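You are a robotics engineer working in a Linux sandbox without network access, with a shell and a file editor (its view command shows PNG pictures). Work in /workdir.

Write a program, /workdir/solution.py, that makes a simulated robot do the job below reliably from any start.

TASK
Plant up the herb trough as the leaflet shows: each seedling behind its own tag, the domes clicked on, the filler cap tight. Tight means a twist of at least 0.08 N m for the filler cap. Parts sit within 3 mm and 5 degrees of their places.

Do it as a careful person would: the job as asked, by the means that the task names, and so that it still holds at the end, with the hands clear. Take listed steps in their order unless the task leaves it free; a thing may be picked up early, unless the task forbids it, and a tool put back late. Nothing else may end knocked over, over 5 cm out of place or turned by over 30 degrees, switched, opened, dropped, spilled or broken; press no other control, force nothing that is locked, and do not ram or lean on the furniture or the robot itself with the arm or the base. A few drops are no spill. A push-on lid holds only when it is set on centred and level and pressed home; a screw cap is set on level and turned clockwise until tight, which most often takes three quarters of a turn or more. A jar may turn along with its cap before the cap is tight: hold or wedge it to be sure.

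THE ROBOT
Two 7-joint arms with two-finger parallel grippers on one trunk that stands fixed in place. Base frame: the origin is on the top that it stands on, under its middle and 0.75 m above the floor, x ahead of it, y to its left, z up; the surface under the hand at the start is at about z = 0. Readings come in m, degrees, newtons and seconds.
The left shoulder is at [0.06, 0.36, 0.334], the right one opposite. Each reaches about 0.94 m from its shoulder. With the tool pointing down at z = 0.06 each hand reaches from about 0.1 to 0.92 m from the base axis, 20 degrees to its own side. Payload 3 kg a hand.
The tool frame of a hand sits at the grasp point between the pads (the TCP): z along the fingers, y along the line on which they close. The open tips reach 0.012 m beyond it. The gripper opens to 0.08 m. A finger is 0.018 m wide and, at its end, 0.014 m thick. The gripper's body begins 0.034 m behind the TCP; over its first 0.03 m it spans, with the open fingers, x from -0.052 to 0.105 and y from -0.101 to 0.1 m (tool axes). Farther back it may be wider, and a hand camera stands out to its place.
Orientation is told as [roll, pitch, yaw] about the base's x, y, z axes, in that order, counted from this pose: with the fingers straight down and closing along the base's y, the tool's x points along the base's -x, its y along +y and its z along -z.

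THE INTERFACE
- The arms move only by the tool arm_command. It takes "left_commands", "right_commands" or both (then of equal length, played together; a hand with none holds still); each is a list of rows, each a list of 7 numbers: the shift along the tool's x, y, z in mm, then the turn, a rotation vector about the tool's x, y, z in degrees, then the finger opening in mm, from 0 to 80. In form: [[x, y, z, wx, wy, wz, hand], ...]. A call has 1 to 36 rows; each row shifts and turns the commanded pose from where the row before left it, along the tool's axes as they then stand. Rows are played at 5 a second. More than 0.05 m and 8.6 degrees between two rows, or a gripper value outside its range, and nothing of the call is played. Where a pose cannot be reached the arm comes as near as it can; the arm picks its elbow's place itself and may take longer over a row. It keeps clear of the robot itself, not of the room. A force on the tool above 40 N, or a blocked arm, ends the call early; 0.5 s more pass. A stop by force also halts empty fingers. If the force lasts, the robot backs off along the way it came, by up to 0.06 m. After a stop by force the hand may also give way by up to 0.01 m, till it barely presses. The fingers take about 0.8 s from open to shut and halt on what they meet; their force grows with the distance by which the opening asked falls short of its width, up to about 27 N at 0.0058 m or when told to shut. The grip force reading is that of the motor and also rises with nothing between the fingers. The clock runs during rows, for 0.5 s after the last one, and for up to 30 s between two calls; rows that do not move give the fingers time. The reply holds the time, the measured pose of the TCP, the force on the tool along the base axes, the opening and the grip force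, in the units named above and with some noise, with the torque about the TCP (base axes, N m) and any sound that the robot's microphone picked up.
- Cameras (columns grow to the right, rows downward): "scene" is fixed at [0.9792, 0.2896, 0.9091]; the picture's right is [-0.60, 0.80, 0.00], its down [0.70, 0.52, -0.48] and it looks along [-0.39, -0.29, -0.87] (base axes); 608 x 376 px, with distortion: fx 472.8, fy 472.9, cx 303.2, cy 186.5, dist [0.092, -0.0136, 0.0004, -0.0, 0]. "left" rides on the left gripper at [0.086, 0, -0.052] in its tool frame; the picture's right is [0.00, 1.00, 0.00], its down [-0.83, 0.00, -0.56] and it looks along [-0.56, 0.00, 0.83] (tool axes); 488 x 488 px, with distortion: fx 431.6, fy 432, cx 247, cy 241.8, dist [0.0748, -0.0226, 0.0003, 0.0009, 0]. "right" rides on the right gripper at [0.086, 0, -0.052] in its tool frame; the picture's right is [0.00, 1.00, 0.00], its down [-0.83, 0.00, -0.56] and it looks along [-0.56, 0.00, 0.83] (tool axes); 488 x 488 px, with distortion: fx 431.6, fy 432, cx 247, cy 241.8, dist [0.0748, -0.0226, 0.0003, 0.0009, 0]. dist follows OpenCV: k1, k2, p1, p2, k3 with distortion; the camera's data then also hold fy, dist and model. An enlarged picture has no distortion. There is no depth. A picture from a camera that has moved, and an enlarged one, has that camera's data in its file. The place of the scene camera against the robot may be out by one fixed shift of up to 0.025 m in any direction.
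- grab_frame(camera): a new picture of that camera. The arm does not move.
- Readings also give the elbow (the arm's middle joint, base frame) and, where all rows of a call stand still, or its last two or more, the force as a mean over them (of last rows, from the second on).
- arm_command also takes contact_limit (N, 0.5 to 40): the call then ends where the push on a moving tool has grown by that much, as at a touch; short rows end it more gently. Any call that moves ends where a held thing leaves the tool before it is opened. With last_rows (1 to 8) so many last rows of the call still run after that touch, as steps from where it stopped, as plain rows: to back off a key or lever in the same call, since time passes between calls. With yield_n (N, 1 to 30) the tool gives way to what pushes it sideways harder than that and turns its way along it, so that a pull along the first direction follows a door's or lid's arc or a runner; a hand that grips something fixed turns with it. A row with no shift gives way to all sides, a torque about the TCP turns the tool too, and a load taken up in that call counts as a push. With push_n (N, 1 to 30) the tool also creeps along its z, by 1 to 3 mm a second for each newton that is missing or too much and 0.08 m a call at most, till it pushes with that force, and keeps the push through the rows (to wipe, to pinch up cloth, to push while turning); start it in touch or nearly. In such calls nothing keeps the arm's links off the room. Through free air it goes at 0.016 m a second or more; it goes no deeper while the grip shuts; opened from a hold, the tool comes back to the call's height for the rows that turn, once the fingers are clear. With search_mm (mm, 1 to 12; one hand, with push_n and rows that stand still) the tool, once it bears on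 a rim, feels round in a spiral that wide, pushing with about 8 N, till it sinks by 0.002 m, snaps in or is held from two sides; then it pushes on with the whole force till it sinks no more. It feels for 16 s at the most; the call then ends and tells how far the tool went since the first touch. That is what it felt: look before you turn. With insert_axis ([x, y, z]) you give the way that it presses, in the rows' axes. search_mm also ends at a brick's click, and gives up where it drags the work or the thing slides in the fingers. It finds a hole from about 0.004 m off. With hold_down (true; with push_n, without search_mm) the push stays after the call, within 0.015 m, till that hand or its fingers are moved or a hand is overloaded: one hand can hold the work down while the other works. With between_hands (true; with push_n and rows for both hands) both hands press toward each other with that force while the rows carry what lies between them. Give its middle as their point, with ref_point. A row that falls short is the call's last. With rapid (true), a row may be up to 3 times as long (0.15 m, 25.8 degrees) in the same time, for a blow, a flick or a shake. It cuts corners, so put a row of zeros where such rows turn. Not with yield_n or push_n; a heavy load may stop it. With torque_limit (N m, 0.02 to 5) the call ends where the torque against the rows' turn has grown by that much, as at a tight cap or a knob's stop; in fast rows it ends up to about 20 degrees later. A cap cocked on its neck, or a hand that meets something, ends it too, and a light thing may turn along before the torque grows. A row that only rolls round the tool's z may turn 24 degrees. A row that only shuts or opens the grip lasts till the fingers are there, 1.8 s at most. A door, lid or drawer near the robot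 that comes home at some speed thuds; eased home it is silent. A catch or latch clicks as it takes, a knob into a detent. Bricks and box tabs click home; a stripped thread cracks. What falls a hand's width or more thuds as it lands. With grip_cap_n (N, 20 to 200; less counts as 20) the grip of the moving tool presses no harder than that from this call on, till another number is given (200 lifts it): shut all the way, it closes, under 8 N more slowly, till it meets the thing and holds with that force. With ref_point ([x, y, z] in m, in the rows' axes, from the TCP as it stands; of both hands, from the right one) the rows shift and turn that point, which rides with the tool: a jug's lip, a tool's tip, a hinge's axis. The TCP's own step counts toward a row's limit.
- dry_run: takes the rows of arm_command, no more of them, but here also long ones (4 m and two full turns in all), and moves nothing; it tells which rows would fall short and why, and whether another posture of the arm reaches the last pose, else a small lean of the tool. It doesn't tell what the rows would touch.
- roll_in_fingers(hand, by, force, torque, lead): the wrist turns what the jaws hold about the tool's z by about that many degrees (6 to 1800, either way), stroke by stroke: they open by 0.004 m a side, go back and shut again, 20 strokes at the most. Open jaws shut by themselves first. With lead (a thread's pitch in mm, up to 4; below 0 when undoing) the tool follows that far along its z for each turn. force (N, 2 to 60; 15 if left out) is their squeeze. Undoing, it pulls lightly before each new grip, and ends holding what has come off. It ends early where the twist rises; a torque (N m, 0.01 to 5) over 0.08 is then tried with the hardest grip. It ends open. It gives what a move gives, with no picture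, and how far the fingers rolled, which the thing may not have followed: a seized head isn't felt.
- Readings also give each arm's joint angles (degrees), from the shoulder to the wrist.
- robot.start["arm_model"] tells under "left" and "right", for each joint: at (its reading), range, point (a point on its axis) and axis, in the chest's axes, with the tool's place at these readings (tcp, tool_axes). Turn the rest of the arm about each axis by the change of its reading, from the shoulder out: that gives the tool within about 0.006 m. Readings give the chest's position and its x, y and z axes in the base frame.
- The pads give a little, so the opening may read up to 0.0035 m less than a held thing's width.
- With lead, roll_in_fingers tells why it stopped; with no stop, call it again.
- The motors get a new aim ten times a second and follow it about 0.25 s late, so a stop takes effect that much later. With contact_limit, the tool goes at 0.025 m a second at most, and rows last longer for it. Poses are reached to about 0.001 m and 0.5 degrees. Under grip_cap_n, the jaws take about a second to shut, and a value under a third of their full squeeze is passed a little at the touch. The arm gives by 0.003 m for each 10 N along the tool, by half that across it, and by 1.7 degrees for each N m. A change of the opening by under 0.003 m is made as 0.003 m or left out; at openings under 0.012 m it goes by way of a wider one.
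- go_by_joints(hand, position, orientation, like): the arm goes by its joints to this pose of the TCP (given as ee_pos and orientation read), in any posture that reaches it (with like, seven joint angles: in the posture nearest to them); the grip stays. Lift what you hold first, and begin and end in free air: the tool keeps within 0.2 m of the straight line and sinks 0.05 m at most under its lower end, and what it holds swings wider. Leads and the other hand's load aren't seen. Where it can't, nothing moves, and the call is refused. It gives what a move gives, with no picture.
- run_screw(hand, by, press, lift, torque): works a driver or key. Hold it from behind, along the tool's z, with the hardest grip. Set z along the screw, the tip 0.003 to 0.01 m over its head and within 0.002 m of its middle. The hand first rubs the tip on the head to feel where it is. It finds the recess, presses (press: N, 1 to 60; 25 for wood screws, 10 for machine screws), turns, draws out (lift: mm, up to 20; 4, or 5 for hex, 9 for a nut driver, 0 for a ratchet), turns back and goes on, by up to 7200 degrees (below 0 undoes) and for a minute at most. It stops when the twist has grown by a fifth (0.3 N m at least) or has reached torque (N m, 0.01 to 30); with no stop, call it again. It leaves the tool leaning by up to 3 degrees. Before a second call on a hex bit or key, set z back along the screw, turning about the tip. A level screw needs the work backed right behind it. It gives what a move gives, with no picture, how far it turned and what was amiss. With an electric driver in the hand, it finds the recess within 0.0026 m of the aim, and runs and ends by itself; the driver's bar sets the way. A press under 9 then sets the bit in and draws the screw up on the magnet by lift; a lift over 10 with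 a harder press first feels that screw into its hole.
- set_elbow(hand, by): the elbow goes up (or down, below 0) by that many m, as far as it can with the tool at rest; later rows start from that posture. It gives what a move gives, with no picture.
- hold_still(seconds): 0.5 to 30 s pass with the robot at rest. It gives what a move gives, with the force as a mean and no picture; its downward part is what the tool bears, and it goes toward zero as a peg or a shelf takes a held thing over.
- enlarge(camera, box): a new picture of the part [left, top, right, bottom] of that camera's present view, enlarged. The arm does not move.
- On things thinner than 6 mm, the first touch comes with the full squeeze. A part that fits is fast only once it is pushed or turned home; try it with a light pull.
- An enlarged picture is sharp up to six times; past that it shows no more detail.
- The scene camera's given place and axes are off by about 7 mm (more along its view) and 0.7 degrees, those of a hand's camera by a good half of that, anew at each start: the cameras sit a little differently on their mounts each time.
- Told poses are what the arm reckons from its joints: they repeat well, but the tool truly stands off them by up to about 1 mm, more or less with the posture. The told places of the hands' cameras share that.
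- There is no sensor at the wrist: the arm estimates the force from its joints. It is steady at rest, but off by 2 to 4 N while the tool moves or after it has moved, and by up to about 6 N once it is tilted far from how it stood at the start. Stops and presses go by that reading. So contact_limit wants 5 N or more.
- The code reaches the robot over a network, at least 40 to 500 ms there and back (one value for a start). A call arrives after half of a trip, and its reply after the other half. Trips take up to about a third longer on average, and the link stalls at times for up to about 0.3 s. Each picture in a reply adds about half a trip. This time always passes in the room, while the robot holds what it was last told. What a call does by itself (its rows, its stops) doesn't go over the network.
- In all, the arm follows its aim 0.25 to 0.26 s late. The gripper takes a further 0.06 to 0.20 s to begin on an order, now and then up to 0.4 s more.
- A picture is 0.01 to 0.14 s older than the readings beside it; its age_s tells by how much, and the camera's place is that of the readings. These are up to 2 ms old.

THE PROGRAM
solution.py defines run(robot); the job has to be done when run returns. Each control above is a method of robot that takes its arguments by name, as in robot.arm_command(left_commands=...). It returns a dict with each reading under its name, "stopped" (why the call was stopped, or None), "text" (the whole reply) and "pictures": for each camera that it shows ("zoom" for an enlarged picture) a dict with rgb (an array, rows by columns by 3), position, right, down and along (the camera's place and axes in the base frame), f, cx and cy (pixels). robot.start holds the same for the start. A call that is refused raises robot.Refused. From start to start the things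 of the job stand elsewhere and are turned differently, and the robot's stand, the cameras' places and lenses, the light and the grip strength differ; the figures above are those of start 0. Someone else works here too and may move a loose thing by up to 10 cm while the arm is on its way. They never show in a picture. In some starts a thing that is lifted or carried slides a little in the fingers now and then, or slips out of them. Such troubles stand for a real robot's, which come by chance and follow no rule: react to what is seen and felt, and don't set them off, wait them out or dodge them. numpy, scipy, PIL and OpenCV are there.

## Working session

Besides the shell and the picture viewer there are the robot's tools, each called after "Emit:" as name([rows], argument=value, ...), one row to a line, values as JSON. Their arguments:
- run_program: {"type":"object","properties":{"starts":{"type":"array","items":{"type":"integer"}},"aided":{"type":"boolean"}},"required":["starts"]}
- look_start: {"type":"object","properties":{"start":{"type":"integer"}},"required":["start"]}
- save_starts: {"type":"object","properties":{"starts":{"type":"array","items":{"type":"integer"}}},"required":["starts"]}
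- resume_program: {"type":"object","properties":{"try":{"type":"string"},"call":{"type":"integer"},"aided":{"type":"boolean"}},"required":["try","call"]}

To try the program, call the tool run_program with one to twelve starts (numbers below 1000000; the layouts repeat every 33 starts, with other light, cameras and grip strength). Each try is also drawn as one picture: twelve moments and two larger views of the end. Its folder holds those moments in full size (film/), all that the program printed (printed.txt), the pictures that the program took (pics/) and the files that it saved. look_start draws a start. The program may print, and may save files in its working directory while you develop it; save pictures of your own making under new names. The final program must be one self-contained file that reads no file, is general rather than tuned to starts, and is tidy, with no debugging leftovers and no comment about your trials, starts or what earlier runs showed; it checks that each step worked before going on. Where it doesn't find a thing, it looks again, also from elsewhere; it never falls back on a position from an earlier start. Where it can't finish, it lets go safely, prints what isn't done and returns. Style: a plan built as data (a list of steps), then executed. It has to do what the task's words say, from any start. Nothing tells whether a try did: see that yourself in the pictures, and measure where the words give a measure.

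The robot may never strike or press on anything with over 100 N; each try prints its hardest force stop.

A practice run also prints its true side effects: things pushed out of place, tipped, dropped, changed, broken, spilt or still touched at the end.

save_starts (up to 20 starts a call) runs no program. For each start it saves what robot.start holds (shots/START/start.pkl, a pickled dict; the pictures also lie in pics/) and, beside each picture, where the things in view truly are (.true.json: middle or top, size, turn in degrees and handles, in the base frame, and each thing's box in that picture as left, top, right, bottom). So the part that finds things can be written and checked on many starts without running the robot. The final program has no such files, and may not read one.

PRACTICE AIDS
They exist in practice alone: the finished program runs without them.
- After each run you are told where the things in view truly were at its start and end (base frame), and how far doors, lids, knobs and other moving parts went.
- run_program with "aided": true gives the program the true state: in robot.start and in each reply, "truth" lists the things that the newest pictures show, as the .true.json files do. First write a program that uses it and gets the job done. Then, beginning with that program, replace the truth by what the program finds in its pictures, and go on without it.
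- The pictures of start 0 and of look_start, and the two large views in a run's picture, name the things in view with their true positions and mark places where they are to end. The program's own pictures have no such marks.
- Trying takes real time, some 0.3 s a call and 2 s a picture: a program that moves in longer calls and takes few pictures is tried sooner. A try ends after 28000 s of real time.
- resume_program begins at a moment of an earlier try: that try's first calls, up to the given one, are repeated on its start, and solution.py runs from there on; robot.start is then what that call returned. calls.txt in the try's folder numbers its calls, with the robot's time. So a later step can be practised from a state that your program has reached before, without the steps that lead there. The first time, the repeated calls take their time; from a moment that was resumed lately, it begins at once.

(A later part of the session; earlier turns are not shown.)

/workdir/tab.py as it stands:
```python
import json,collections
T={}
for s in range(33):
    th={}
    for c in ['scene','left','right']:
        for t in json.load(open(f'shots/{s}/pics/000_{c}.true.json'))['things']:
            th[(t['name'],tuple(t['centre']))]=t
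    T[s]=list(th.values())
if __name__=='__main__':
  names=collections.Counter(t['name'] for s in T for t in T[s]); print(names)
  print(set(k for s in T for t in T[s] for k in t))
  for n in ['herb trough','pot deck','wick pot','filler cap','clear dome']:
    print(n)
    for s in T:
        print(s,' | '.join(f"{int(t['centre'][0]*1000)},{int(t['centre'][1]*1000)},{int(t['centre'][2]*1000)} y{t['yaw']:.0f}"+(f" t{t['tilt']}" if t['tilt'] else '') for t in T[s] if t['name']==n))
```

```bash
cd /workdir && cat src/d_arm.py src/e_job.py
```

```text
# ---------------------------------------------------------------- arms

WRIST_MIDDLE = {"left": -45.0, "right": 45.0}
WRIST_SWING = 150.0
STRETCH = (235.0, 712.0)


def finger_points(width, side, margin):
    y = np.array([-margin, 14 + margin, 25 + margin]) + width / 2
    return np.vstack([box((-9 - margin, 9 + margin), side * y[:2], (12 + margin,)),
                      box((-11 - margin, 11 + margin), side * y[::2], (-22, -34))])


def hand_boxes(width):
    """Low and high corners of boxes round the fingers, gripper, camera and wrist (tool frame)."""
    y = width / 2
    fingers = [np.sort([(-9, side * y, top), (9, side * (y + thick), bottom)], axis=0)
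               for side in (-1, 1) for thick, top, bottom in ((14, 12, -6), (19, -6, -14),
                                                              (25, -14, -34))]
    return [*fingers, [(-21, -103, -110), (21, 103, -34)], [(-52, -18, -110), (-28, 18, -45)],
            [(21, -22, -110), (112, 22, -48)], [(-65, -65, -290), (65, 65, -110)]]


def clearance(pose, boxes, obstacles):
    """Least distance from these boxes of a hand at that pose to the obstacles, up to 30 mm."""
    points = carry(inv(pose), obstacles)
    points = points[np.all((points > np.min(boxes, axis=(0, 1)) - 30)
                           & (points < np.max(boxes, axis=(0, 1)) + 30), axis=1)]
    gaps = [np.maximum(low - points, points - high) for low, high in np.array(boxes)]
    return min((norm(gap.clip(0, None), axis=1) + gap.max(axis=1).clip(None, 0)).min(initial=30.0)
               for gap in gaps)


class Arm:
    """One arm with its gripper and camera."""

    def __init__(self, robot, side):
        self.robot, self.side = robot, side
        self.read(robot.start)
        self.opening = 80.0
        self.shoulder = 1000 * np.add(robot.start["chest position"],
                                      robot.start["arm_model"][side]["point"][0])
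        self.rest = shift(400, 1.55 * self.shoulder[1], 360) @ DOWN
        self.mount = inv(self.pose) @ camera_pose(robot.start["pictures"][side])
        self.trim = None  # how the camera truly sits against its told place
        self.load, self.grasp = None, None  # the held thing, and its pose in the tool frame

    def read(self, reply):
        roll, pitch, yaw = reply[self.side + "_orientation"]
        self.pose = (shift(*(1000 * np.array(reply[self.side + "_ee_pos"])))
                     @ turn(z=yaw) @ turn(y=pitch) @ turn(x=roll) @ DOWN)
        self.force = np.array(reply[self.side + "_contact_force"])
        self.width = 1000 * reply[self.side + "_grip_width"]
        self.stopped = reply["stopped"] or ""
        self.text = reply["text"]

    def look(self):
        picture = self.robot.grab_frame(camera=self.side)["pictures"][self.side]
        self.pose = camera_pose(picture) @ inv(self.mount)
        if self.load:
            self.load.pose = self.pose @ self.grasp
        margin, trim = (7.0, np.eye(4)) if self.trim is None else (0.7, self.trim)
        fingers = [Solid(carry(self.pose, finger_points(self.width, side, margin)))
                   for side in (-1, 1)]
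        return View(picture, trim, fingers)

    def azimuth(self, pose):
        return heading(pose[:3, 3] - self.shoulder)

    def facing(self, point, yaw, pitch, distance):
        """The tool pose from which the camera looks at that point."""
        tool = turn(z=yaw) @ turn(y=pitch) @ DOWN
        return shift(*(point - carry(tool @ self.mount, [0, 0, distance]))) @ tool

    def above(self, point, distance):
        """The tool pose from which the camera looks down at that point as steeply as it can."""
        ground = np.r_[point[:2], 0.0]
        poses = [self.facing(ground, heading(ground - self.shoulder), tilt_of(self.mount) + slant,
                             distance) for slant in (0, -10, 10, -20, 20, -30, 30, -40)]
        return min(poses, key=lambda pose: max(self.strain(pose), 0.8))

    def wrist_turn(self, pose):
        """Roughly how far the last joint stands from the middle of its range."""
        return wrapped(yaw_of(pose @ DOWN) - self.azimuth(pose) - WRIST_MIDDLE[self.side])

    def strain(self, pose):
        """0 for a pose that is easy to reach, 1 or more at the arm's limits."""
        to_shoulder = self.shoulder - carry(pose, [0, 0, -207])
        along = to_shoulder @ pose[:3, 2]
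        stretch = np.hypot(along, norm(to_shoulder - along * pose[:3, 2]) - 88)
        return max(abs(2 * (stretch - STRETCH[0]) / np.ptp(STRETCH) - 1) ** 4,
                   (self.wrist_turn(pose) / WRIST_SWING) ** 2)

    def between(self, start, goal, step, ease=False):
        """Poses on the way to the goal, turning the way round that the wrist allows."""
        leans = [lean_and_yaw(pose @ DOWN)[0] for pose in (start, goal)]
        yaws = [self.wrist_turn(pose) + self.azimuth(pose) + WRIST_MIDDLE[self.side]
                for pose in (start, goal)]
        way = goal[:3, 3] - start[:3, 3]
        angle = abs(yaws[1] - yaws[0]) + norm(leans[1] - leans[0])
        rows = max(norm(way) / step, angle / min(8.0, step), 1e-3)
        shares = np.linspace(0, 1, int(np.ceil(rows * (np.pi / 2 if ease else 1))) + 1)[1:]
        if ease:
            shares = (1 - np.cos(np.pi * shares)) / 2
        return [shift(*(start[:3, 3] + s * way)) @ turn(*(leans[0] + s * (leans[1] - leans[0])))
                @ turn(z=yaws[0] + s * (yaws[1] - yaws[0])) @ DOWN for s in shares]

    def play(self, steps, **options):
        """Runs these steps of the tool, until something stops the arm."""
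        rows = [[*map(float, step[:3, 3]), *map(float, turn_of(step)), self.opening]
                for step in steps]
        for first in range(0, len(rows), 36):
            commands = {self.side + "_commands": rows[first:first + 36]}
            self.read(self.robot.arm_command(**commands, **options))
            if self.stopped:
                break

    def steps_to(self, goals, step, ease=False):
        poses = [self.pose]
        for goal in goals:
            poses += self.between(poses[-1], goal, step, ease)
        return [inv(a) @ b for a, b in zip(poses, poses[1:])]

    def move(self, *goals, within=4.0):
        """Moves through free air, and on until the last goal is reached within so many mm."""
        self.play(self.steps_to(goals, 30.0 if self.load else 45.0, ease=True) + [np.eye(4)])
        for _ in range(2):
            off = inv(self.pose) @ goals[-1]
            if self.stopped or norm(off[:3, 3]) > 20 or norm(turn_of(off)) > 6:
                raise Trouble(self.stopped or f"the {self.side} hand fell short of its goal")
            if norm(off[:3, 3]) < within and norm(turn_of(off)) < within:
                break
            self.play([off, np.eye(4)])

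    def lower(self, goal, step, limit):
        """Moves slowly, and tells whether a push of so many newtons ended the move."""
        self.play(self.steps_to([goal], step), contact_limit=limit)
        return bool(self.stopped)

    def grip(self, opening):
        self.opening = float(opening)
        self.play([np.eye(4)] * 3)
        if self.stopped:
            self.play([np.eye(4)] * 3)


# ---------------------------------------------------------------- the job

@dataclass(frozen=True)
class Hold:
    """How a sort of part is held and set in."""
    at: tuple  # the grasp point on the part
    openings: tuple  # of the fingers: coming, holding and letting go
    width: float  # the opening that is read while it is held
    depth: float  # how far it sinks past what stands around its seat
    spins: tuple = ()  # the tool's yaws on the part; none for a round part, which takes any
    leans: tuple = (0,)  # the tool's tilts on the part, about the line on which the fingers close


@dataclass(frozen=True)
class Step:
    """One part to be fitted."""
    part: str
    seat: tuple  # where it belongs: on the deck, or for the deck on the trough
    hold: Hold
    fasten: object  # the Job method that takes it the last stretch into its seat


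LOOKOUTS = (
    (("right", 500, -140), ("right", 390, -330), ("right", 520, -450),
     ("left", 470, 110), ("left", 510, 290)),
    (("right", 270, -420), ("right", 640, -300), ("right", 380, -130), ("right", 620, -80)),
    (("left", 330, 200), ("left", 620, 150), ("left", 560, 450), ("right", 520, -620)),
)
CALIBRATION_VIEWS = (  # each: choices of (wrist turn, pitch, distance)
    ((0, 55, 260), (0, 45, 260), (0, 34, 300)),
    ((75, 0, 230), (50, 0, 230), (50, 20, 230), (30, 30, 230)),
    ((-75, 0, 230), (-50, 0, 230), (-50, 20, 230), (-30, 30, 230)),
    ((0, 20, 340), (0, 34, 360)),
)
ALL_ROUND = tuple(range(0, 360, 15))
ATTEMPTS = 6


def tool_on(pose, hold, spin, lean):
    return pose @ shift(*hold.at) @ turn(z=spin) @ turn(y=lean) @ DOWN


def swing_between(a, b):
    """The angle between the z axes of two poses."""
    return tilt_of(inv(a) @ b)


class Job:
    def __init__(self, robot):
        self.robot, self.scene = robot, Scene()
        self.arms = {side: Arm(robot, side) for side in ("left", "right")}

    # ---- getting about

    def travel(self, arm, goal, within=4.0):
        """Goes up, across at the lowest height that clears all things, and down to the goal."""
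        boxes = hand_boxes(arm.opening if not arm.load else arm.width)
        if arm.load:
            corners = carry(arm.grasp, arm.load.shape.corners)
            boxes.append([corners.min(axis=0), corners.max(axis=0)])
        obstacles = self.scene.obstacles(arm.load)
        lowest = min(arm.pose[2, 3], goal[2, 3])
        for height in np.arange(lowest, max(lowest, 420) + 1, 15):
            start, end = (at_height(pose, max(height, pose[2, 3])) for pose in (arm.pose, goal))
            if all(clearance(pose, boxes, obstacles) > 16
                   for pose in [start] + arm.between(start, end, 20.0)):
                break
        arm.move(start, end, goal, within=within)

    def call_on(self, arm):
        """Takes the other arm out of this one's way."""
        for other in self.arms.values():
            if other is not arm and apart(other.pose, other.rest) > 30:
                self.travel(other, other.rest)
        return arm

    def nearest_arm(self, pose):
        return min(self.arms.values(), key=lambda arm: norm(pose[:3, 3] - arm.shoulder))

    # ---- looking

    def view_from_above(self, arm, point, height):
        self.travel(self.call_on(arm), arm.above(np.asarray(point, float), height))
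        return arm.look()

    def survey(self, wanted):
        """Looks over the table, from more and more places, until these things are found."""
        for lookouts in LOOKOUTS:
            if all(thing.pose is not None for thing in wanted):
                break
            self.scene.take_in(*[self.view_from_above(self.arms[side], (x, y), 500)
                                 for side, x, y in lookouts])

    def locate(self, thing):
        """Makes sure of a thing's place from straight above it; searches for it if it is gone."""
        for height in (330, 480, 330, 330):
            self.survey([thing])
            if thing.pose is None:
                break
            last = thing.pose
            for extra in (0, 170):
                view = self.view_from_above(self.nearest_arm(last), last[:3, 3], height + extra)
                self.scene.take_in(view)
                if thing.pose is not None:
                    break
            if thing.pose is not None and apart(thing.pose, last) < 40:
                return
        raise Trouble(f"the {thing.kind.name} is not to be seen")

    def calibrate(self, arm):
        """Finds how the camera sits on its mount, from views of the deck and of the finger pads."""
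        deck, sightings = self.scene.deck, []
        self.call_on(arm).grip(56)
        middle = arm.azimuth(deck.pose) + WRIST_MIDDLE[arm.side] / 3
        for choices in CALIBRATION_VIEWS:
            poses = [arm.facing(deck.pose[:3, 3], middle + yaw, *rest) for yaw, *rest in choices]
            for pose in [pose for pose in poses if arm.strain(pose) < 0.9][:1]:
                self.travel(arm, pose)
                view, others = arm.look(), self.scene.known(deck, self.scene.trough)
                rough = fit(view, DECK, deck.pose, leeway(15, 3), others, reach=22)
                sightings.append(fit(view, DECK, rough.pose, leeway(15, 3), others))
        sightings = [sighting for sighting in sightings if sighting.score > 0.6]
        if len(sightings) < 2:
            raise Trouble("the deck is not where it was")
        arm.trim, pose = camera_trim(sightings, arm.mount, arm.width)
        self.scene.put(deck, pose)

    def sight_deck(self, view):
        """Refreshes the seated deck's place from a close view."""
        deck = self.scene.deck
        sighting = fit(view, DECK, deck.pose, leeway((3, 3, 0.4), (0.15, 0.15, 1.5)),
                       self.scene.known(deck, self.scene.trough), reach=7)
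        if sighting.score < 0.5:
            raise Trouble("the trough is not where it was")
        self.scene.put(deck, sighting.pose)

    def sight_load(self, arm, view):
        """Refreshes how the held thing sits in the fingers."""
        thing, shape = arm.load, arm.load.shape

        def fit_from(grasp, slide, swing, reach):
            pose = arm.pose @ grasp
            prior = leeway((slide, 0.7, slide), (0.5, swing, 0.5), arm.pose,
                           arm.pose[:3, 3] - pose[:3, 3])
            return fit(view, shape, pose, prior, reach=reach)

        best = fit_from(arm.grasp, 0.8, 0.6, 0)
        if best.score < 0.85:
            slipped = max((fit_from(turn(y=swing) @ arm.grasp, 4, 4, 8)
                           for swing in (0, -8, 8, -16, 16)), key=lambda sighting: sighting.score)
            if slipped.score > best.score + 0.12:
                best = slipped
        if best.score < 0.35:
            raise Trouble(f"the {thing.kind.name} is not to be seen in the fingers")
        thing.pose, arm.grasp = best.pose, inv(arm.pose) @ best.pose

    # ---- picking and setting down

    def choose(self, thing, hold, targets, leans, shunned):
        """The arm, its pose at the thing and at one of the targets, and that target."""
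        around = self.scene.obstacles(thing)

        def merit(arm, tool, opening):
            strain = max(arm.strain(tool), arm.strain(shift(z=60) @ tool))
            boxes = hand_boxes(opening)
            lowest = min(carry(tool, box(*np.transpose(each)))[:, 2].min() for each in boxes)
            if strain > 1 or tilt_of(tool @ DOWN) > 62 or lowest < FLOOR:
                return -np.inf
            room = min(clearance(shift(z=up) @ tool, boxes, around) for up in (0, 25))
            failed = sum(norm(turn_of(inv(pose) @ tool)) < 20 for pose in shunned)
            return min(room, 4 + room / 5) - 3 * strain - 4 * failed - tilt_of(tool @ DOWN) / 15

        options = []
        for arm, lean in itertools.product(self.arms.values(), leans):
            spins = hold.spins or ALL_ROUND
            picks = [tool_on(thing.pose, hold, spin, lean) for spin in spins]
            picks = [(merit(arm, tool, hold.openings[0]), tool) for tool in picks]
            for target in targets if max(m for m, _ in picks) > -np.inf else ():
                places = [tool_on(target, hold, spin, lean) for spin in spins]
                places = [(merit(arm, tool, hold.openings[2]), tool) for tool in places]
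                pairs = zip(picks, places) if hold.spins else itertools.product(picks, places)
                options += [(a + b + min(a, b), arm, pick, place) for (a, pick), (b, place) in pairs]
        best, arm, pick, place = max(options, key=lambda option: option[0], default=[-np.inf] * 4)
        if best == -np.inf:
            raise Trouble(f"the {thing.kind.name} is out of reach")
        return arm, inv(pick) @ thing.pose, place @ inv(pick) @ thing.pose

    def pick(self, arm, thing, hold, grasp):
        """Takes the thing so that it sits at that pose in the tool frame, and lifts it."""
        coming, holding, _ = hold.openings
        arm.opening = float(coming)
        self.travel(arm, shift(z=65) @ thing.pose @ inv(grasp))
        for height in (30, 0):
            last, sighting = thing.pose, self.scene.follow(arm.look(), thing)
            if sighting.score < 0.5:
                raise Trouble(f"the {thing.kind.name} is not where it was")
            thing.pose = settled(sighting.pose, last, hold)
            goal = shift(z=height) @ thing.pose @ inv(grasp)
            arm.move(at_height(goal, arm.pose[2, 3]), within=0.6)
            if arm.lower(goal, 4.0, 8):
                raise Trouble(f"the hand met something on its way to the {thing.kind.name}")
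        arm.move(goal, within=0.6)
        arm.grip(holding)
        arm.load, thing.state = thing, "held"
        arm.grasp = shift(*carry(inv(arm.pose), goal[:3, 3]) * (1, 0, 1)) @ grasp
        if abs(arm.width - hold.width) > 0.5 + min(2.5, hold.width / 2):
            raise Trouble(f"the fingers did not close on the {thing.kind.name}")
        self.scene.vacate(thing)
        arm.lower(shift(z=22) @ arm.pose, 4.0, 30)
        arm.move(shift(z=45) @ goal)
        self.sight_load(arm, arm.look())

    def let_go(self, arm, opening, rise=60):
        """Opens the fingers and draws the hand straight up."""
        arm.grip(opening)
        if arm.load:
            arm.load.pose, arm.load.state, arm.load = arm.pose @ arm.grasp, "loose", None
        arm.move(shift(z=rise) @ arm.pose, within=10)

    def stand_up(self, thing, hold, shunned):
        """Stands a thing that lies on its side on a free spot."""
        spots = [shift(*spot) for spot in self.scene.free_spots(thing)]
        arm, grasp, target = self.choose(thing, hold, spots, (45, 55, -45, -55), shunned)
        self.get_ready(arm)
        shunned.append(thing.pose @ inv(grasp))
        self.pick(arm, thing, hold, grasp)
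        shunned.pop()
        self.travel(arm, shift(z=35) @ target @ inv(arm.grasp))
        for _ in range(2):
            self.sight_load(arm, arm.look())
            arm.move(shift(z=10) @ target @ inv(arm.grasp), within=1)
        arm.lower(shift(z=-2) @ target @ inv(arm.grasp), 1.0, 6)
        self.let_go(arm, hold.openings[0], 80)

    def get_ready(self, arm):
        if self.call_on(arm).trim is None:
            self.calibrate(arm)

    # ---- fitting a part

    def seat(self, step):
        """The pose in which the step's part belongs; seedlings and domes go by their pot."""
        scene = self.scene
        if step.part == "deck":
            return scene.trough.pose @ shift(*step.seat)
        pose = scene.deck.pose @ shift(*step.seat)
        for pot in scene.known():
            if pot.shape is POT and pot.state == "seated" and apart(pot.pose, pose) < 10:
                pose[:2, 3] = carry(pot.pose, [0, 0, 48])[:2]
        return pose

    def aim(self, arm, step, spin):
        """Looks at the held part and at its seat, and gives the tool pose that would seat it."""
        view, scene = arm.look(), self.scene
        self.sight_load(arm, view)
        if arm.load is not scene.deck:
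            self.sight_deck(view)
        for pot in scene.known():
            if pot.shape is POT and pot.state == "seated" and apart(pot.pose, self.seat(step)) < 10:
                sighting = fit(view, POT, pot.pose, leeway((1, 1, 0.1), 0.1),
                               scene.known(pot, scene.deck, scene.trough))
                if sighting.score > 0.6 and sighting.outline.seen > 0.25:
                    pot.pose = sighting.pose
        return self.seat(step) @ turn(z=spin) @ inv(arm.grasp)

    def set_in(self, arm, step, spin):
        depth = step.hold.depth
        self.travel(arm, shift(z=depth + 25) @ self.seat(step) @ turn(z=spin) @ inv(arm.grasp))
        for _ in range(4):
            goal = self.aim(arm, step, spin)
            over = shift(z=depth + 5) @ goal
            if norm(over[:3, 3] - arm.pose[:3, 3]) < 0.5:
                break
            arm.move(at_height(over, arm.pose[2, 3]), over, within=0.3)
        step.fasten(self, arm, goal, step.hold)

    def rest_in(self, arm, goal, hold):
        """Lowers a part until it rests in its seat."""
        if not arm.lower(shift(z=7) @ goal, 3.0, 7):
            arm.lower(shift(z=-1.5) @ goal, 1.0, 6)
        self.expect_at(arm, goal, 3.0)

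    def plant(self, arm, goal, hold):
        """Lowers a seedling onto the floor of its pot without pressing it."""
        arm.lower(shift(z=0.5) @ goal, 2.5, 6)
        self.expect_at(arm, goal, 4.0)

    def push_in(self, arm, goal, hold):
        """Pushes a tag's stem down its socket, feeling for the slot if it meets the rim."""
        if arm.lower(shift(z=hold.depth - 6) @ goal, 0.8, 6):
            arm.play([np.eye(4)] * 3, push_n=10, search_mm=4)
        self.expect_at(arm, goal, hold.depth - 2)
        arm.lower(at_height(arm.pose, goal[2, 3] - 6), 1.2, 22)
        self.expect_at(arm, goal, 3.0)

    def click_on(self, arm, goal, hold):
        """Presses a dome onto its pot, harder and harder until it is heard to snap."""
        arm.lower(shift(z=14) @ goal, 4.0, 7)
        self.expect_at(arm, goal, 18.0)
        arm.move(shift(z=14) @ goal, within=0.3)
        arm.lower(shift(z=-6) @ goal, 1.0, 20)
        for _ in range(5):
            if "snap" in arm.text:
                break
            arm.play([shift(z=0.7)] * 3)
        snapped = "snap" in arm.text
        arm.play([shift(z=-GIVE * max(arm.force[2], 0.0) / 3)] * 3)
        if not snapped:
            raise Trouble("the dome did not snap on")

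    def screw_on(self, arm, goal, hold):
        """Sets the cap on the neck and turns it until the twist shows that it is tight."""
        arm.lower(shift(z=3) @ goal, 0.8, 6)
        self.expect_at(arm, goal, 7.5)
        arm.read(self.robot.roll_in_fingers(hand=arm.side, by=900, torque=0.14, lead=3))
        arm.opening = arm.width
        if "torque asked" not in arm.stopped:
            raise Trouble("the cap did not come tight")

    @staticmethod
    def expect_at(arm, goal, within):
        if arm.pose[2, 3] - goal[2, 3] > within:
            raise Trouble(f"the {arm.load.kind.name} did not go down into its seat")

    def check_seated(self, arm, thing, step):
        view, scene = arm.look(), self.scene
        if thing is not scene.deck:
            self.sight_deck(view)
        seat = self.seat(step)
        sighting = fit(view, thing.shape, seat, leeway(2, 2), scene.known(thing, scene.trough), 4)
        if (sighting.score < 0.5 or norm(sighting.pose[:3, 3] - seat[:3, 3]) > 3
                or swing_between(sighting.pose, seat) > 4):
            raise Trouble(f"the {thing.kind.name} does not sit in its place")
        thing.pose, thing.state = at_height(upright(sighting.pose), seat[2, 3]), "seated"

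    def fit_part(self, step, shunned):
        """One attempt at a step."""
        scene, hold = self.scene, step.hold
        self.survey([scene.trough, scene.deck])
        spare = [thing for thing in scene.things
                 if thing.kind.name == step.part and thing.state == "loose"]
        thing = min(spare, key=lambda thing: 999 if thing.pose is None else
                    500 * (tilt_of(thing.pose) > 45) + apart(thing.pose, scene.trough.pose) / 2)
        self.locate(thing)
        if tilt_of(thing.pose) > 45:
            self.stand_up(thing, hold, shunned)
            self.locate(thing)
        if thing is scene.deck:
            self.get_ready(self.nearest_arm(thing.pose))
            self.measure_trough(self.nearest_arm(thing.pose))
        arm, grasp, target = self.choose(thing, hold, [self.seat(step)], hold.leans, shunned)
        spin = yaw_of(inv(self.seat(step)) @ target)
        self.get_ready(arm)
        shunned.append(thing.pose @ inv(grasp))
        self.pick(arm, thing, hold, grasp)
        shunned.pop()
        self.set_in(arm, step, spin)
        self.let_go(arm, hold.openings[2], 130 if thing is scene.deck else 60)
        self.check_seated(arm, thing, step)

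    def measure_trough(self, arm):
        """Measures the trough's place closely; its emblem side faces away from the robot."""
        trough = self.scene.trough
        sighting = self.scene.follow(self.view_from_above(arm, trough.pose[:3, 3], 380), trough)
        if sighting.score < 0.6:
            self.locate(trough)
            raise Trouble("the trough is not where it was")
        trough.pose = shift(*sighting.pose[:2, 3]) @ turn(z=yaw_of(sighting.pose) % 180)

    def recover(self, step):
        """After trouble: frees the hands, and gets them up and clear."""
        for arm in self.arms.values():
            if arm.load:
                self.let_go(arm, step.hold.openings[2])
            elif arm.pose[2, 3] < 200:
                arm.move(shift(z=60) @ arm.pose)

    def carry_out(self, step):
        shunned = []
        for _ in range(ATTEMPTS):
            try:
                self.fit_part(step, shunned)
                return True
            except (Trouble, self.robot.Refused) as trouble:
                print(f"{step.part}: {trouble}")
                self.recover(step)
        return False

    def withdraw(self):
        self.call_on(None)


GIVE = 0.35  # mm that the arm gives for each newton along the tool


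def settled(pose, last, hold):
    """A measured pose, without the slight tilt and the spin that a round thing can't show."""
    if not hold.spins:
        pose = pose @ turn(z=yaw_of(inv(pose) @ last))
    return upright(pose) if tilt_of(pose) < 3 and hold is not FIN else pose


# ---------------------------------------------------------------- the plan

FIN = Hold((15, HOLE_Y, 14), (30, 0, 24), 4.7, 6, spins=(90, -90))
KNURL = Hold((0, 0, 19.5), (44, 0, 46), 28.6, 9.2)
COLLAR = Hold((0, 0, 56), (66, 0, 56), 47.8, 38.5, leans=(0, -15, 15, -30, 30))
PLUG = Hold((0, 0, 41), (50, 29.5, 41), 30, 26.5)
PLATE = Hold((0, 0, 40), (20, 0, 12), 2.4, 17, spins=(0, 180))
KNOB = Hold((0, 0, 82), (34, 0, 30), 12.8, 52)

PLAN = [
    Step("deck", (0, 0, 60), FIN, Job.rest_in),
    Step("filler cap", (NECK_X, HOLE_Y, 1), KNURL, Job.screw_on),
    *(Step("pot", (x, HOLE_Y, -38.5), COLLAR, Job.rest_in) for x in HOLES.values()),
    *(Step(f"{herb} seedling", (x, HOLE_Y, -12), PLUG, Job.plant) for herb, x in HOLES.items()),
    *(Step(f"{herb} tag", (x, SOCKET_Y, -9), PLATE, Job.push_in) for herb, x in HOLES.items()),
    *(Step("dome", (x, HOLE_Y, 4), KNOB, Job.click_on) for x in HOLES.values()),
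]


def run(robot):
    job = Job(robot)
    job.survey(job.scene.things)
    left_over = list(itertools.dropwhile(job.carry_out, PLAN))
    job.withdraw()
    print("Not done: " + ", ".join(step.part for step in left_over) if left_over else "All done.")
```

```bash
cd /workdir && cat build.sh dev_wrap.py lg.sh pv.py
```

```text
#!/bin/sh
# ./build.sh [dev]
cd /workdir
cat src/a_head.py src/b_shapes.py src/c_vision.py src/d_arm.py src/e_job.py > solution.py
[ "$1" = dev ] && cat dev_wrap.py $2 >> solution.py
python -m py_compile solution.py && wc -l solution.py


# ---- development wrapper
import pickle, time, traceback, builtins
np.set_printoptions(precision=1, suppress=True, linewidth=200)
_f = open('log.txt', 'w'); _D = dict(n=0, quiet=0, truth={}, t0=time.time(), t=0); _P = open('log.pkl', 'wb')
def _log(*a): _f.write(' '.join(map(str, a)) + '\n'); _f.flush()
def print(*a): _log('PRINT', *a); builtins.print(_D['n'], *a)
def _ps(p): return f'{p[:3,3]} y{yaw_of(p):.1f} l{lean_and_yaw(p)[0][:2]}'
class _Robot:
    def __init__(s, r): s.r = r; s.start = r.start; s.Refused = r.Refused
    def __getattr__(s, name):
        def call(**k):
            _D['n'] += 1
            try: r = getattr(s.r, name)(**k)
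            except Exception as e: _log('   ', _D['n'], name, 'REFUSED', e); raise
            side = k.get('hand') or k.get('camera') or ('left' if 'left_commands' in k else 'right')
            if name == 'dry_run': _log('   ', _D['n'], 'dry', r['text']); return r
            _D['t'] = r.get('time', _D['t'])
            if r.get('pictures'): _D['truth'] = r.get('truth') or []; _D['pic'] = _D['n']
            if name == 'arm_command' or name not in ('grab_frame', 'enlarge'):
                ex = [l for l in r['text'].split('\n') if not l.startswith(('left_', 'right_', 'time', 'chest')) and l.strip() and 'truth' not in l and 'joints allow' not in l]
                _log('   ', _D['n'], name[:4], side[0], len(k.get(side + '_commands', '')), {a: b for a, b in k.items() if 'commands' not in a} or '', np.array(r[side + '_ee_pos']) * 1000, np.array(r[side + '_orientation']), 'F', np.array(r[side + '_contact_force']), 'w%.1f g%.1f' % (r[side + '_grip_width'] * 1000, r[side + '_grip_force']), ' | '.join(ex)[:300])
            return r
        return call
_look = Arm.look
def _look2(arm, *a, **k):
    v = _look(arm, *a, **k); v.n = _D['n']
    pic = dict(v.picture); pic['rgb'] = cv2.imencode('.png', pic['rgb'])[1]
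    pickle.dump(dict(what='pic', n=v.n, side=arm.side, pic=pic, pose=arm.pose, width=arm.width, trim=arm.trim, truth=_D['truth'], things=[(t.kind.name, _sn(t.shape), t.pose, t.state) for t in _D['job'].scene.things]), _P); _P.flush()
    if arm.load: _log('  held', v.n, _tr(arm.load.shape, arm.load.pose))
    return v
Arm.look = _look2
def _sn(shape):
    for k in KINDS.values():
        if shape is k.shape: return k.name
        if shape is k.standing: return k.name + '+'
    return 'rack' if shape is RACK else '?'
def _tr(shape, pose):
    word = _sn(shape).strip('+').split()[-1].replace('pot', 'wick')
    c = carry(pose, KINDS[_sn(shape).strip('+')].shape.middle) if _sn(shape) not in ('?', 'rack') else pose[:3, 3]
    q = [t for t in _D['truth'] if word in t['name'] and 'leaflet' not in t['name']]
    if not q: return ''
    t = min(q, key=lambda t: norm(c - np.array(t['centre']) * 1000))
    return f"ERR {c - np.array(t['centre']) * 1000} ty{t['yaw']:.0f} tt{t['tilt']}"
_fit = fit
def fit(view, shape, guess, prior, others=(), reach=0.0):
    s = _fit(view, shape, guess, prior, others, reach)
    if not _D['quiet']:
        _log('  fit', getattr(view, 'n', 0), _sn(shape), '%.2f %.2f n%d' % (s.score, s.outline.seen, len(s.outline.points)), _ps(s.pose), 'd', (s.pose - guess)[:3, 3], _tr(shape, s.pose))
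        pickle.dump(dict(what='fit', n=getattr(view, 'n', 0), shape=_sn(shape), guess=guess, prior=prior, reach=reach, others=[(_sn(o.shape), o.pose) for o in others], pose=s.pose, score=s.score, ctx=_D.get('ctx')), _P)
    return s
def _wrap(cls, name, quiet=False, after=None):
    f = getattr(cls, name)
    def g(self, *a, **k):
        _log('>', name, *[x.part + str(x.seat) if isinstance(x, Step) else x.kind.name if isinstance(x, Thing) else x.side for x in a if isinstance(x, (Step, Thing, Arm))], 't%.0f r%.0f' % (_D['t'], time.time() - _D['t0']))
        _D['quiet'] += quiet; old = _D.get('ctx'); _D['ctx'] = name
        try: r = f(self, *a, **k)
        finally: _D['quiet'] -= quiet; _D['ctx'] = old
        if after: after(self, r)
        return r
    setattr(cls, name, g)
def _scene(sc, r):
    last = _D.setdefault('last', {})
    for t in sc.things:
        o = last.get(t)
        if (o is None) != (t.pose is None) or (o is not None and t.state == 'loose' and norm(o - t.pose) > 12): _log('  scene', t.kind.name, None if t.pose is None else _ps(t.pose))
        last[t] = t.pose
    if sc.missing(): _log('  missing', [t.kind.name for t in sc.missing()])
_wrap(Scene, 'take_in', True, _scene)
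_wrap(Job, 'calibrate', after=lambda j, r: _log('  trims', [None if a.trim is None else (a.trim[:3, 3], turn_of(a.trim).round(2).tolist()) for a in j.arms.values()]))
for _n in ('fit_part', 'choose', 'pick', 'stand_up', 'set_in', 'check_seated', 'recover', 'sight_load', 'inspect', 'put_down'):
    if hasattr(Job, _n): _wrap(Job, _n)
_init = Job.__init__
def _init2(self, r): _D['job'] = self; _init(self, r)
Job.__init__ = _init2
_run = run
def run(robot):
    try: _run(_Robot(robot))
    except Exception: _log(traceback.format_exc()); builtins.print(traceback.format_exc()[-500:])
#!/bin/sh
# lg.sh run start from to
awk -v a=$3 -v b=$4 '/^    [0-9]/{n=$1} n>=a&&n<=b' runs/$(printf %03d $1)_start$2/log.txt | sed 's/  */ /g; s/\[ /[/g; s/ \]/]/g; s/contact_limit/cl/; s/stopped: the force on the tool changed by as much as was asked/TOUCH/; s/arm_ //' | cut -c1-${5:-190}
"""pv.py run start n1 n2 ... : pictures with their fits drawn"""
from t_lib import *
import sys,os
pics,fits=R(sys.argv[1],sys.argv[2]);ims=[]
ns=[int(a) for a in sys.argv[3:] if '-' not in a]+[n for a in sys.argv[3:] if '-' in a for n in pics if int(a.split('-')[0])<=n<=int(a.split('-')[1])]
k=float(os.environ.get('K',1 if len(ns)<9 else .75))
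for n in sorted(ns):
    im=cv2.resize(V(pics[n]).picture['rgb'],None,fx=k,fy=k,interpolation=cv2.INTER_AREA);best={}
    for f in fits:
        if f['n']==n and f['shape']!='?' and f['score']>=best.get(f['shape'],f)['score']: best[f['shape']]=f
    for f in best.values(): draw(im,refit(pics,f),k)
    cv2.putText(im,f"{n} "+' '.join(f"{a[-4:]}{f['score']:.2f}" for a,f in best.items()),(3,14),0,.5,(255,255,0),1);ims.append(im)
mont(ims,min(len(ims),int(1960/488/k)),'v/a.png')
```

```bash
cd /workdir && cat t_lib.py && cat mont.py && ls runs | tail -30 && cat t7.py | head -60
```

```text
import pickle,time,types
exec(''.join(open('src/'+f).read() for f in ('a_head.py','b_shapes.py','c_vision.py')))
from mont import mont
np.set_printoptions(precision=2,suppress=True,linewidth=170)
def L(s,r='011'): return pickle.load(open(f'runs/{r}_start{s}/log.pkl','rb'))
SS=(0,2,5,9,13,21,22,28)
def fingers(pose,width,m):
    out=[]
    for s in(-1,1):
        y=width/2
        pts=np.vstack([box((-9-m,9+m),(y-m,y+14+m),(12+m,)),box((-12-m,12+m),(y-m,y+25+m),(-22,-34))])*(1,s,1)
        out.append(Solid(carry(pose,pts)))
    return out
def view_of(e,trim=None): return View(e['pic'],np.eye(4) if trim is None else trim,fingers(e['pose'],e['width'],8 if trim is None else 1.5))
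def shape_of(n):
    if 'leaflet' in n: return None
    for k,s in (('trough',TROUGH),('deck',DECK),('cap',CAP),('wick',POT),('seedling',SEEDLING),('dome',DOME)):
        if k in n: return s
    if 'tag' in n: return KINDS[n].standing
def true_pose(t):
    s=shape_of(t['name']);c=np.array(t['centre'])*1000
    return shift(*c)@turn(z=t['yaw'])@shift(*-s.middle)
def draw(im,sg,k=1):
    o=sg.outline
    if not len(o.points): return
    uv=o.view.project(carry(sg.pose,o.points));ok=(abs(o.misses(sg.pose))<.4+.7/o.scale)&(o.contrast>.2)
    for a,g in zip(uv,ok): cv2.circle(im,tuple(int(round(((x+.5)*k-.5)*8)) for x in a),7,(0,255,0) if g else (255,0,0),-1,cv2.LINE_AA,3)
import json
from mont import load
def start_entries(s):
    st=load(s);out=[]
    for side in('left','right'):
        r,p,y=st[side+'_orientation'];pose=shift(*(1000*np.array(st[side+'_ee_pos'])))@turn(z=y)@turn(y=p)@turn(x=r)@DOWN
        out.append(dict(tag='start',side=side,pic=st['pictures'][side],pose=pose,width=80,truth=json.load(open(f'shots/{s}/pics/000_{side}.true.json'))['things']))
    return out

def kind_of(n):
    if 'leaflet' in n: return 'leaflet'
    return {'herb trough':'trough','pot deck':'deck','wick pot':'pot','clear dome':'dome'}.get(n,n)
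from tab import T
def crop(sg,r=None,k=320,label=''):
    v=sg.outline.view;c=carry(sg.pose,sg.shape.middle);u=v.project(c[None])[0];h=(r or sg.shape.radius*1.25)*v.scale(c);z=k/2/h
    M=np.array([[z,0,k/2-u[0]*z],[0,z,k/2-u[1]*z]])
    im=cv2.warpAffine(v.picture['rgb'],M,(k,k),flags=cv2.INTER_CUBIC);o=sg.outline
    if len(o.points):
        uv=v.project(carry(sg.pose,o.points));ok=(abs(o.misses(sg.pose))<.4+.7/o.scale+o.doubts)
        for a,g,c in zip(uv,ok,o.contrast): cv2.circle(im,tuple(int(round(x*8)) for x in M@np.r_[a,1]),8,((0,255,0) if c>.25 else (0,128,255)) if g and c>.1 else (255,0,0),-1,cv2.LINE_AA,3)
    cv2.putText(im,f'{label} {sg.score:.2f} {o.seen:.2f}',(3,14),0,.45,(255,255,0),1);return im
import glob
def R(run,s):
    f=open(glob.glob(f'runs/{int(run):03d}_start{s}*/log.pkl')[0],'rb');pics={};fits=[]
    while True:
        try: e=pickle.load(f)
        except Exception: break
        if e['what']=='pic': pics[e['n']]=e
        else: fits.append(e)
    return pics,fits
def SH(n): return RACK if n=='rack' else KINDS[n[:-1]].standing if n.endswith('+') else KINDS[n].shape
def V(e):
    p=dict(e['pic']);p['rgb']=cv2.imdecode(p['rgb'],1)
    return View(p,np.eye(4) if e['trim'] is None else e['trim'],fingers(e['pose'],e['width'],7 if e['trim'] is None else .7))
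def OT(f): return [Thing(None,SH(n),p) for n,p in f['others']]
def refit(pics,f): return fit(V(pics[f['n']]),SH(f['shape']),f['guess'],f['prior'],OT(f),f['reach'])
import sys,pickle,numpy as np,cv2
from PIL import Image
def load(s): return pickle.load(open(f'shots/{s}/start.pkl','rb'))
def mont(ims,cols,path):
    h=max(i.shape[0] for i in ims);w=max(i.shape[1] for i in ims)
    rows=(len(ims)+cols-1)//cols
    M=np.zeros((rows*h,cols*w,3),np.uint8)
    for k,i in enumerate(ims): M[k//cols*h:k//cols*h+i.shape[0],k%cols*w:k%cols*w+i.shape[1]]=i
    Image.fromarray(M).save(path)
if __name__=='__main__':
  for a in range(0,20,9):
    ims=[]
    for s in range(a,min(a+9,20)):
        im=load(s)['pictures']['scene']['rgb'].copy()
        cv2.putText(im,str(s),(5,25),0,0.8,(255,255,0),2); ims.append(im)
    mont(ims,3,f'v/m{a}.png')
002_start1
004_start13
005_start3
006_start3
007_start3
008_start3
009_start3
010_start3
011_start0
011_start13
011_start2
011_start21
011_start22
011_start28
011_start5
011_start9
012_start3
013_start3
014_start3
015_start3
from t_lib import *
for s in SS:
    l=L(s);sc=Scene();t0=time.time();sc.take_in(*[view_of(e) for e in l[:4]]);tr=T[s]+[t for e in l[:4] for t in e['truth']]
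    out=[]
    for th in sc.things:
        if th.pose is None: out.append(th.kind.name+':MISSING');continue
        c=carry(th.pose,th.kind.shape.middle);q=[t for t in tr if kind_of(t['name'])==th.kind.name]
        if not q: out.append(f'{th.kind.name}{c.round()}{yaw_of(th.pose):.0f}');continue
        t=min(q,key=lambda t:norm(c-np.array(t['centre'])*1000));out.append(f"{th.kind.name[:2]}{th.kind.name[-2:]} {norm(c[:2]-np.array(t['centre'][:2])*1000):.0f}/{tilt_of(th.pose)-t['tilt']:.0f}")
    print(s,round(time.time()-t0),*out)
```

View /workdir/start0/pics/000_scene.png

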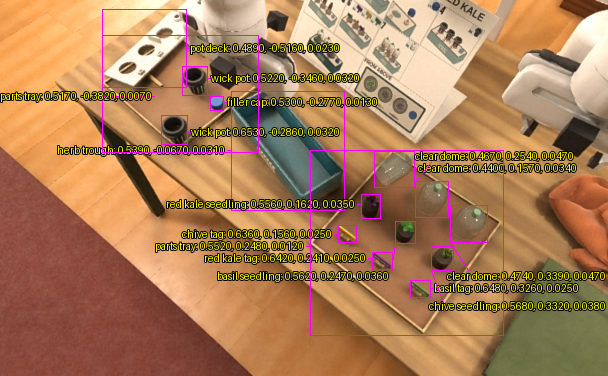

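```bash
cd /workdir && ls runs/014_start3 && sed -n 30,36p runs/014_start3/calls.txt | cut -c1-300; ./lg.sh 14 3 95 125 170
```

```text
calls.txt
film
film.png
log.pkl
log.txt
pics
printed.txt
solution.py
30 85.6 s arm_command
31 85.8 s grab_frame
32 91.7 s arm_command
33 91.9 s grab_frame
34 94.0 s arm_command
35 96.9 s arm_command
36 97.1 s grab_frame
 95 roll r 0 {'hand': 'right', 'by': 900, 'torque': 0.14, 'lead': 3} [458.1 60.8 79.1] [-0.1 1. 81.1] F [0.1 0.7 -0.1] w44.8 g0.0 fingers rolled: 534.0 | strokes: 6 | sto
 96 r 3 [458.1 60.8 79.2] [-0.1 1. 81.1] F [0. 0.5 0.] w44.8 g0.2 
 97 r 4 [458.2 59.6 139.1] [-0.1 0.9 81.1] F [0.6 -2.2 0.2] w44.8 g0.1 
> check_seated right filler cap filler cap(108.0, 8.0, 1) t256 r282
 fit 98 deck 1.00 0.27 n361 [457.7 -47.3 60.7] y84.5 l[0.1 -0.] d [2. -0.9 0.] ERR [1.7 0.7 0.7] ty84 tt0
 fit 98 filler cap 0.93 1.00 n135 [460.2 61.2 60.4] y84.3 l[-0.4 -0.2] d [0.1 0.2 -1.4] ERR [1.1 0.3 -0.6] ty-29 tt0
> fit_part pot(-90.0, 8.0, -38.5) t256 r283
 99 r 23 [615.7 -225.1 239.] [0. 34.1 13.6] F [0. -0.8 -0.4] w44.8 g0.0 
> take_in t262 r287
 missing ['basil tag', 'red kale tag']
> choose pot t262 r287
> pick right pot t262 r288
 101 r 20 [574.8 -236.3 125.8] [-0.5 0.5 61.3] F [-0.8 -1.3 0.] w65.9 g0.1 
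 fit 102 pot 0.93 1.00 n203 [575.1 -235.8 4.8] y-1.8 l[-0.3 0.] d [-0.1 0.5 0.9] ERR [1.1 -0.7 -0.7] ty152 tt0
 103 r 2 [574.9 -235.5 125.5] [0. -0.2 60.8] F [0.2 -0.2 0.8] w65.9 g0.0 
 104 r 9 {'cl': 8} [575.1 -235.7 90.2] [0. -0.2 61.3] F [-0.5 -0.9 2.] w65.9 g0.0 
 fit 105 pot 0.90 1.00 n206 [575.3 -235.1 4.9] y5.8 l[-0.2 -0.1] d [0.2 0.7 0.1] ERR [1.3 -0. -0.6] ty152 tt0
 106 r 2 [574.9 -235.7 90.] [-0.3 0.2 61.3] F [-1.1 -0.6 0.7] w65.9 g0.0 
 107 r 2 [575.9 -234.4 90.8] [0.2 0.1 60.8] F [-1.3 -0.4 -0.6] w65.9 g0.1 
 108 r 2 [575.6 -235.7 89.9] [0.2 0.1 61.3] F [-1.6 -0.9 -0.7] w65.9 g0.0 
 109 r 8 {'cl': 8} [574.7 -234.6 60.1] [-0.1 -0.1 61.3] F [0. -1.3 1.2] w65.9 g0.1 
 110 r 2 [575.9 -234.5 61.4] [-0.2 -0.1 61.3] F [-0.1 -1.9 0.4] w65.9 g0.0 
 111 r 2 [575. -235.4 61.3] [0.3 0.2 60.8] F [-0.9 -1.5 0.] w65.9 g0.1 
 112 r 2 [574.6 -235.8 60.2] [-0.1 -0.1 61.3] F [1.1 -1.1 -0.8] w65.9 g0.1 
 113 r 3 [574.6 -235.8 60.2] [-0.2 -0.1 61.3] F [1. -1. -0.7] w49.1 g33.8 
 114 r 6 {'cl': 30} [575.2 -235.6 82.2] [-0.2 -0.1 61.3] F [-0.4 -0.9 -0.1] w49.0 g33.9 
 115 r 3 [575.2 -234.6 106.4] [0.2 0.1 60.8] F [1.1 -0.8 -0.9] w49.0 g33.9 
 held 116 ERR [1.4 1.2 0.] ty151 tt0
> sight_load right t288 r310
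 fit 116 pot 0.83 0.73 n156 [575.4 -234.1 50.3] y0.8 l[0. 0.2] d [0.1 -0.3 -0.3] ERR [1.5 0.9 -0.2] ty151 tt0
 fit 116 pot 0.83 0.73 n156 [575.4 -234.1 50.3] y0.8 l[0. 0.2] d [0.1 -0.3 -0.3] ERR [1.5 0.9 -0.2] ty151 tt0
 fit 116 pot 0.83 0.73 n156 [575.4 -234. 50.3] y0.8 l[0.1 0.2] d [-3.6 -7. -0.9] ERR [1.5 0.9 -0.2] ty151 tt0
 fit 116 pot 0.73 0.74 n157 [574.4 -236.2 50.9] y0.8 l[-2.6 1.5] d [2.9 4.3 -0.1] ERR [1.1 -0.1 0.3] ty151 tt0
 fit 116 pot 0.32 0.58 n129 [581.6 -223.6 52.6] y0.8 l[12.2 -6.7] d [-1.1 -3.1 -0.3] ERR [4.6 5.8 1.4] ty151 tt0
 fit 116 pot 0.30 0.93 n187 [571.7 -243.7 45.5] y0.9 l[-13. 7.1] d [3.9 3.5 -6.9] ERR [1. -2.7 -5.9] ty151 tt0
> set_in right pot(-90.0, 8.0, -38.5) t288 r310
 117 r 14 [440. -136.6 141.6] [0.2 -0.3 40.1] F [0.4 -0.8 -0.3] w49.0 g33.9 
 held 118 ERR [1.8 0.9 0.4] ty130 tt0
> sight_load right t292 r316
 fit 118 pot 0.62 0.73 n156 [440.8 -135.9 85.9] y-20.4 l[0.3 -0.1] d [-0. 0. -0.] ERR [1.8 1. 0.4] ty130 tt0
 fit 118 pot 0.63 0.73 n156 [440.8 -135.8 85.9] y-20.4 l[0.4 -0.1] d [0. 0.1 -0.] ERR [1.8 1. 0.4] ty130 tt0
 fit 118 pot 0.58 0.66 n144 [443.8 -135.1 85.9] y-20.4 l[0.9 -2.3] d [-3. -4.2 -0.7] ERR [3.7 1.4 0.3] ty130 tt0
 fit 118 pot 0.58 0.87 n184 [440.1 -136.9 83.7] y-20.4 l[-1.7 2.1] d [5.2 4. -2.6] ERR [2.1 0.9 -1.8] ty130 tt0
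 fit 118 pot 0.42 0.56 n125 [452. -128.5 89.] y-20.4 l[10. -11.8] d [-0.6 -2.3 0.7] ERR [7.6 3.9 2.6] ty130 tt0
 fit 118 pot 0.41 0.95 n194 [425. -148.6 86.4] y-20.4 l[-9.8 12.7] d [-4. -2.9 -1.4] ERR [-8.3 -7.1 -0.1] ty130 tt0
 fit 118 deck 1.00 0.46 n151 [458.2 -47.4 60.9] y84.1 l[0. -0.] d [0.5 -0.1 0.2] ERR [2.2 0.6 0.9] ty84 tt0
 119 r 4 [440. -136.5 121.3] [-0.2 0. 39.1] F [-0.6 -2.2 0.5] w49.0 g34.3 
 held 120 ERR [1.8 0.8 0.3] ty130 tt0
> sight_load right t294 r319
 fit 120 pot 0.67 0.72 n155 [441.2 -135.9 65.7] y-20.9 l[0. -0.2] d [0.4 0.3 -0.2] ERR [2.1 1.1 0.2] ty130 tt0
 fit 120 pot 0.70 0.72 n154 [441.6 -135.5 65.5] y-20.9 l[0.3 -0.4] d [0.7 0.7 -0.3] ERR [2.4 1.3 0.] ty130 tt0
 fit 120 pot 0.57 0.63 n137 [444.5 -135.1 66.1] y-20.9 l[1. -3.] d [-2.3 -3.7 -0.4] ERR [4.1 1.5 0.6] ty130 tt0
 fit 120 pot 0.38 0.91 n191 [432.3 -142.8 68.3] y-20.9 l[-4.7 5.4] d [-2.5 -1.7 2.] ERR [-4.2 -3.6 2.6] ty130 tt0
 fit 120 pot 0.39 0.56 n126 [452. -129.1 68.6] y-20.9 l[9.1 -11.7] d [-0.7 -2.5 0.5] ERR [7.6 3.7 2.3] ty130 tt0
 fit 120 pot 0.42 0.92 n189 [430.7 -143.3 69.3] y-21.0 l[-7.6 9.2] d [1.8 2.6 1.6] ERR [-4. -2.8 3.3] ty130 tt0
 fit 120 deck 1.00 0.40 n141 [457.1 -47.1 60.9] y84.6 l[0. -0.] d [-1. 0.3 0.] ERR [1.1 0.9 0.9] ty84 tt0
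 121 r 13 {'cl': 7} [440.4 -136.2 84.5] [-0.2 0.1 39.6] F [0.1 -0.2 0.7] w49.0 g33.9 
 122 r 8 {'cl': 6} [440.2 -137.3 76.8] [-0.2 0.1 39.6] F [-0.4 -0.5 1.6] w49.0 g33.7 
 123 r 3 [439.7 -137.4 76.9] [0. 0.3 39.6] F [-0.2 -1.3 1.5] w56.0 g0.2 
 124 r 4 [439.5 -137.3 136.6] [0. 0.3 39.6] F [0.7 -0.6 -1.3] w56.0 g0.1 
> check_seated right pot pot(-90.0, 8.0, -38.5) t304 r331
 fit 125 deck 0.99 0.50 n169 [457. -47.6 60.9] y84.6 l[0. 0.] d [-0.1 -0.5 -0.1] ERR [1. 0.4 0.9] ty84 tt0
 fit 125 pot 0.98 0.90 n182 [440.6 -136.9 20.8] y84.2 l[0.1 0.4] d [0.1 -0.5 -1.5] ERR [1.8 0. -0.7] ty130 tt0
> fit_part pot(-20.0, 8.0, -38.5) t304 r332
```

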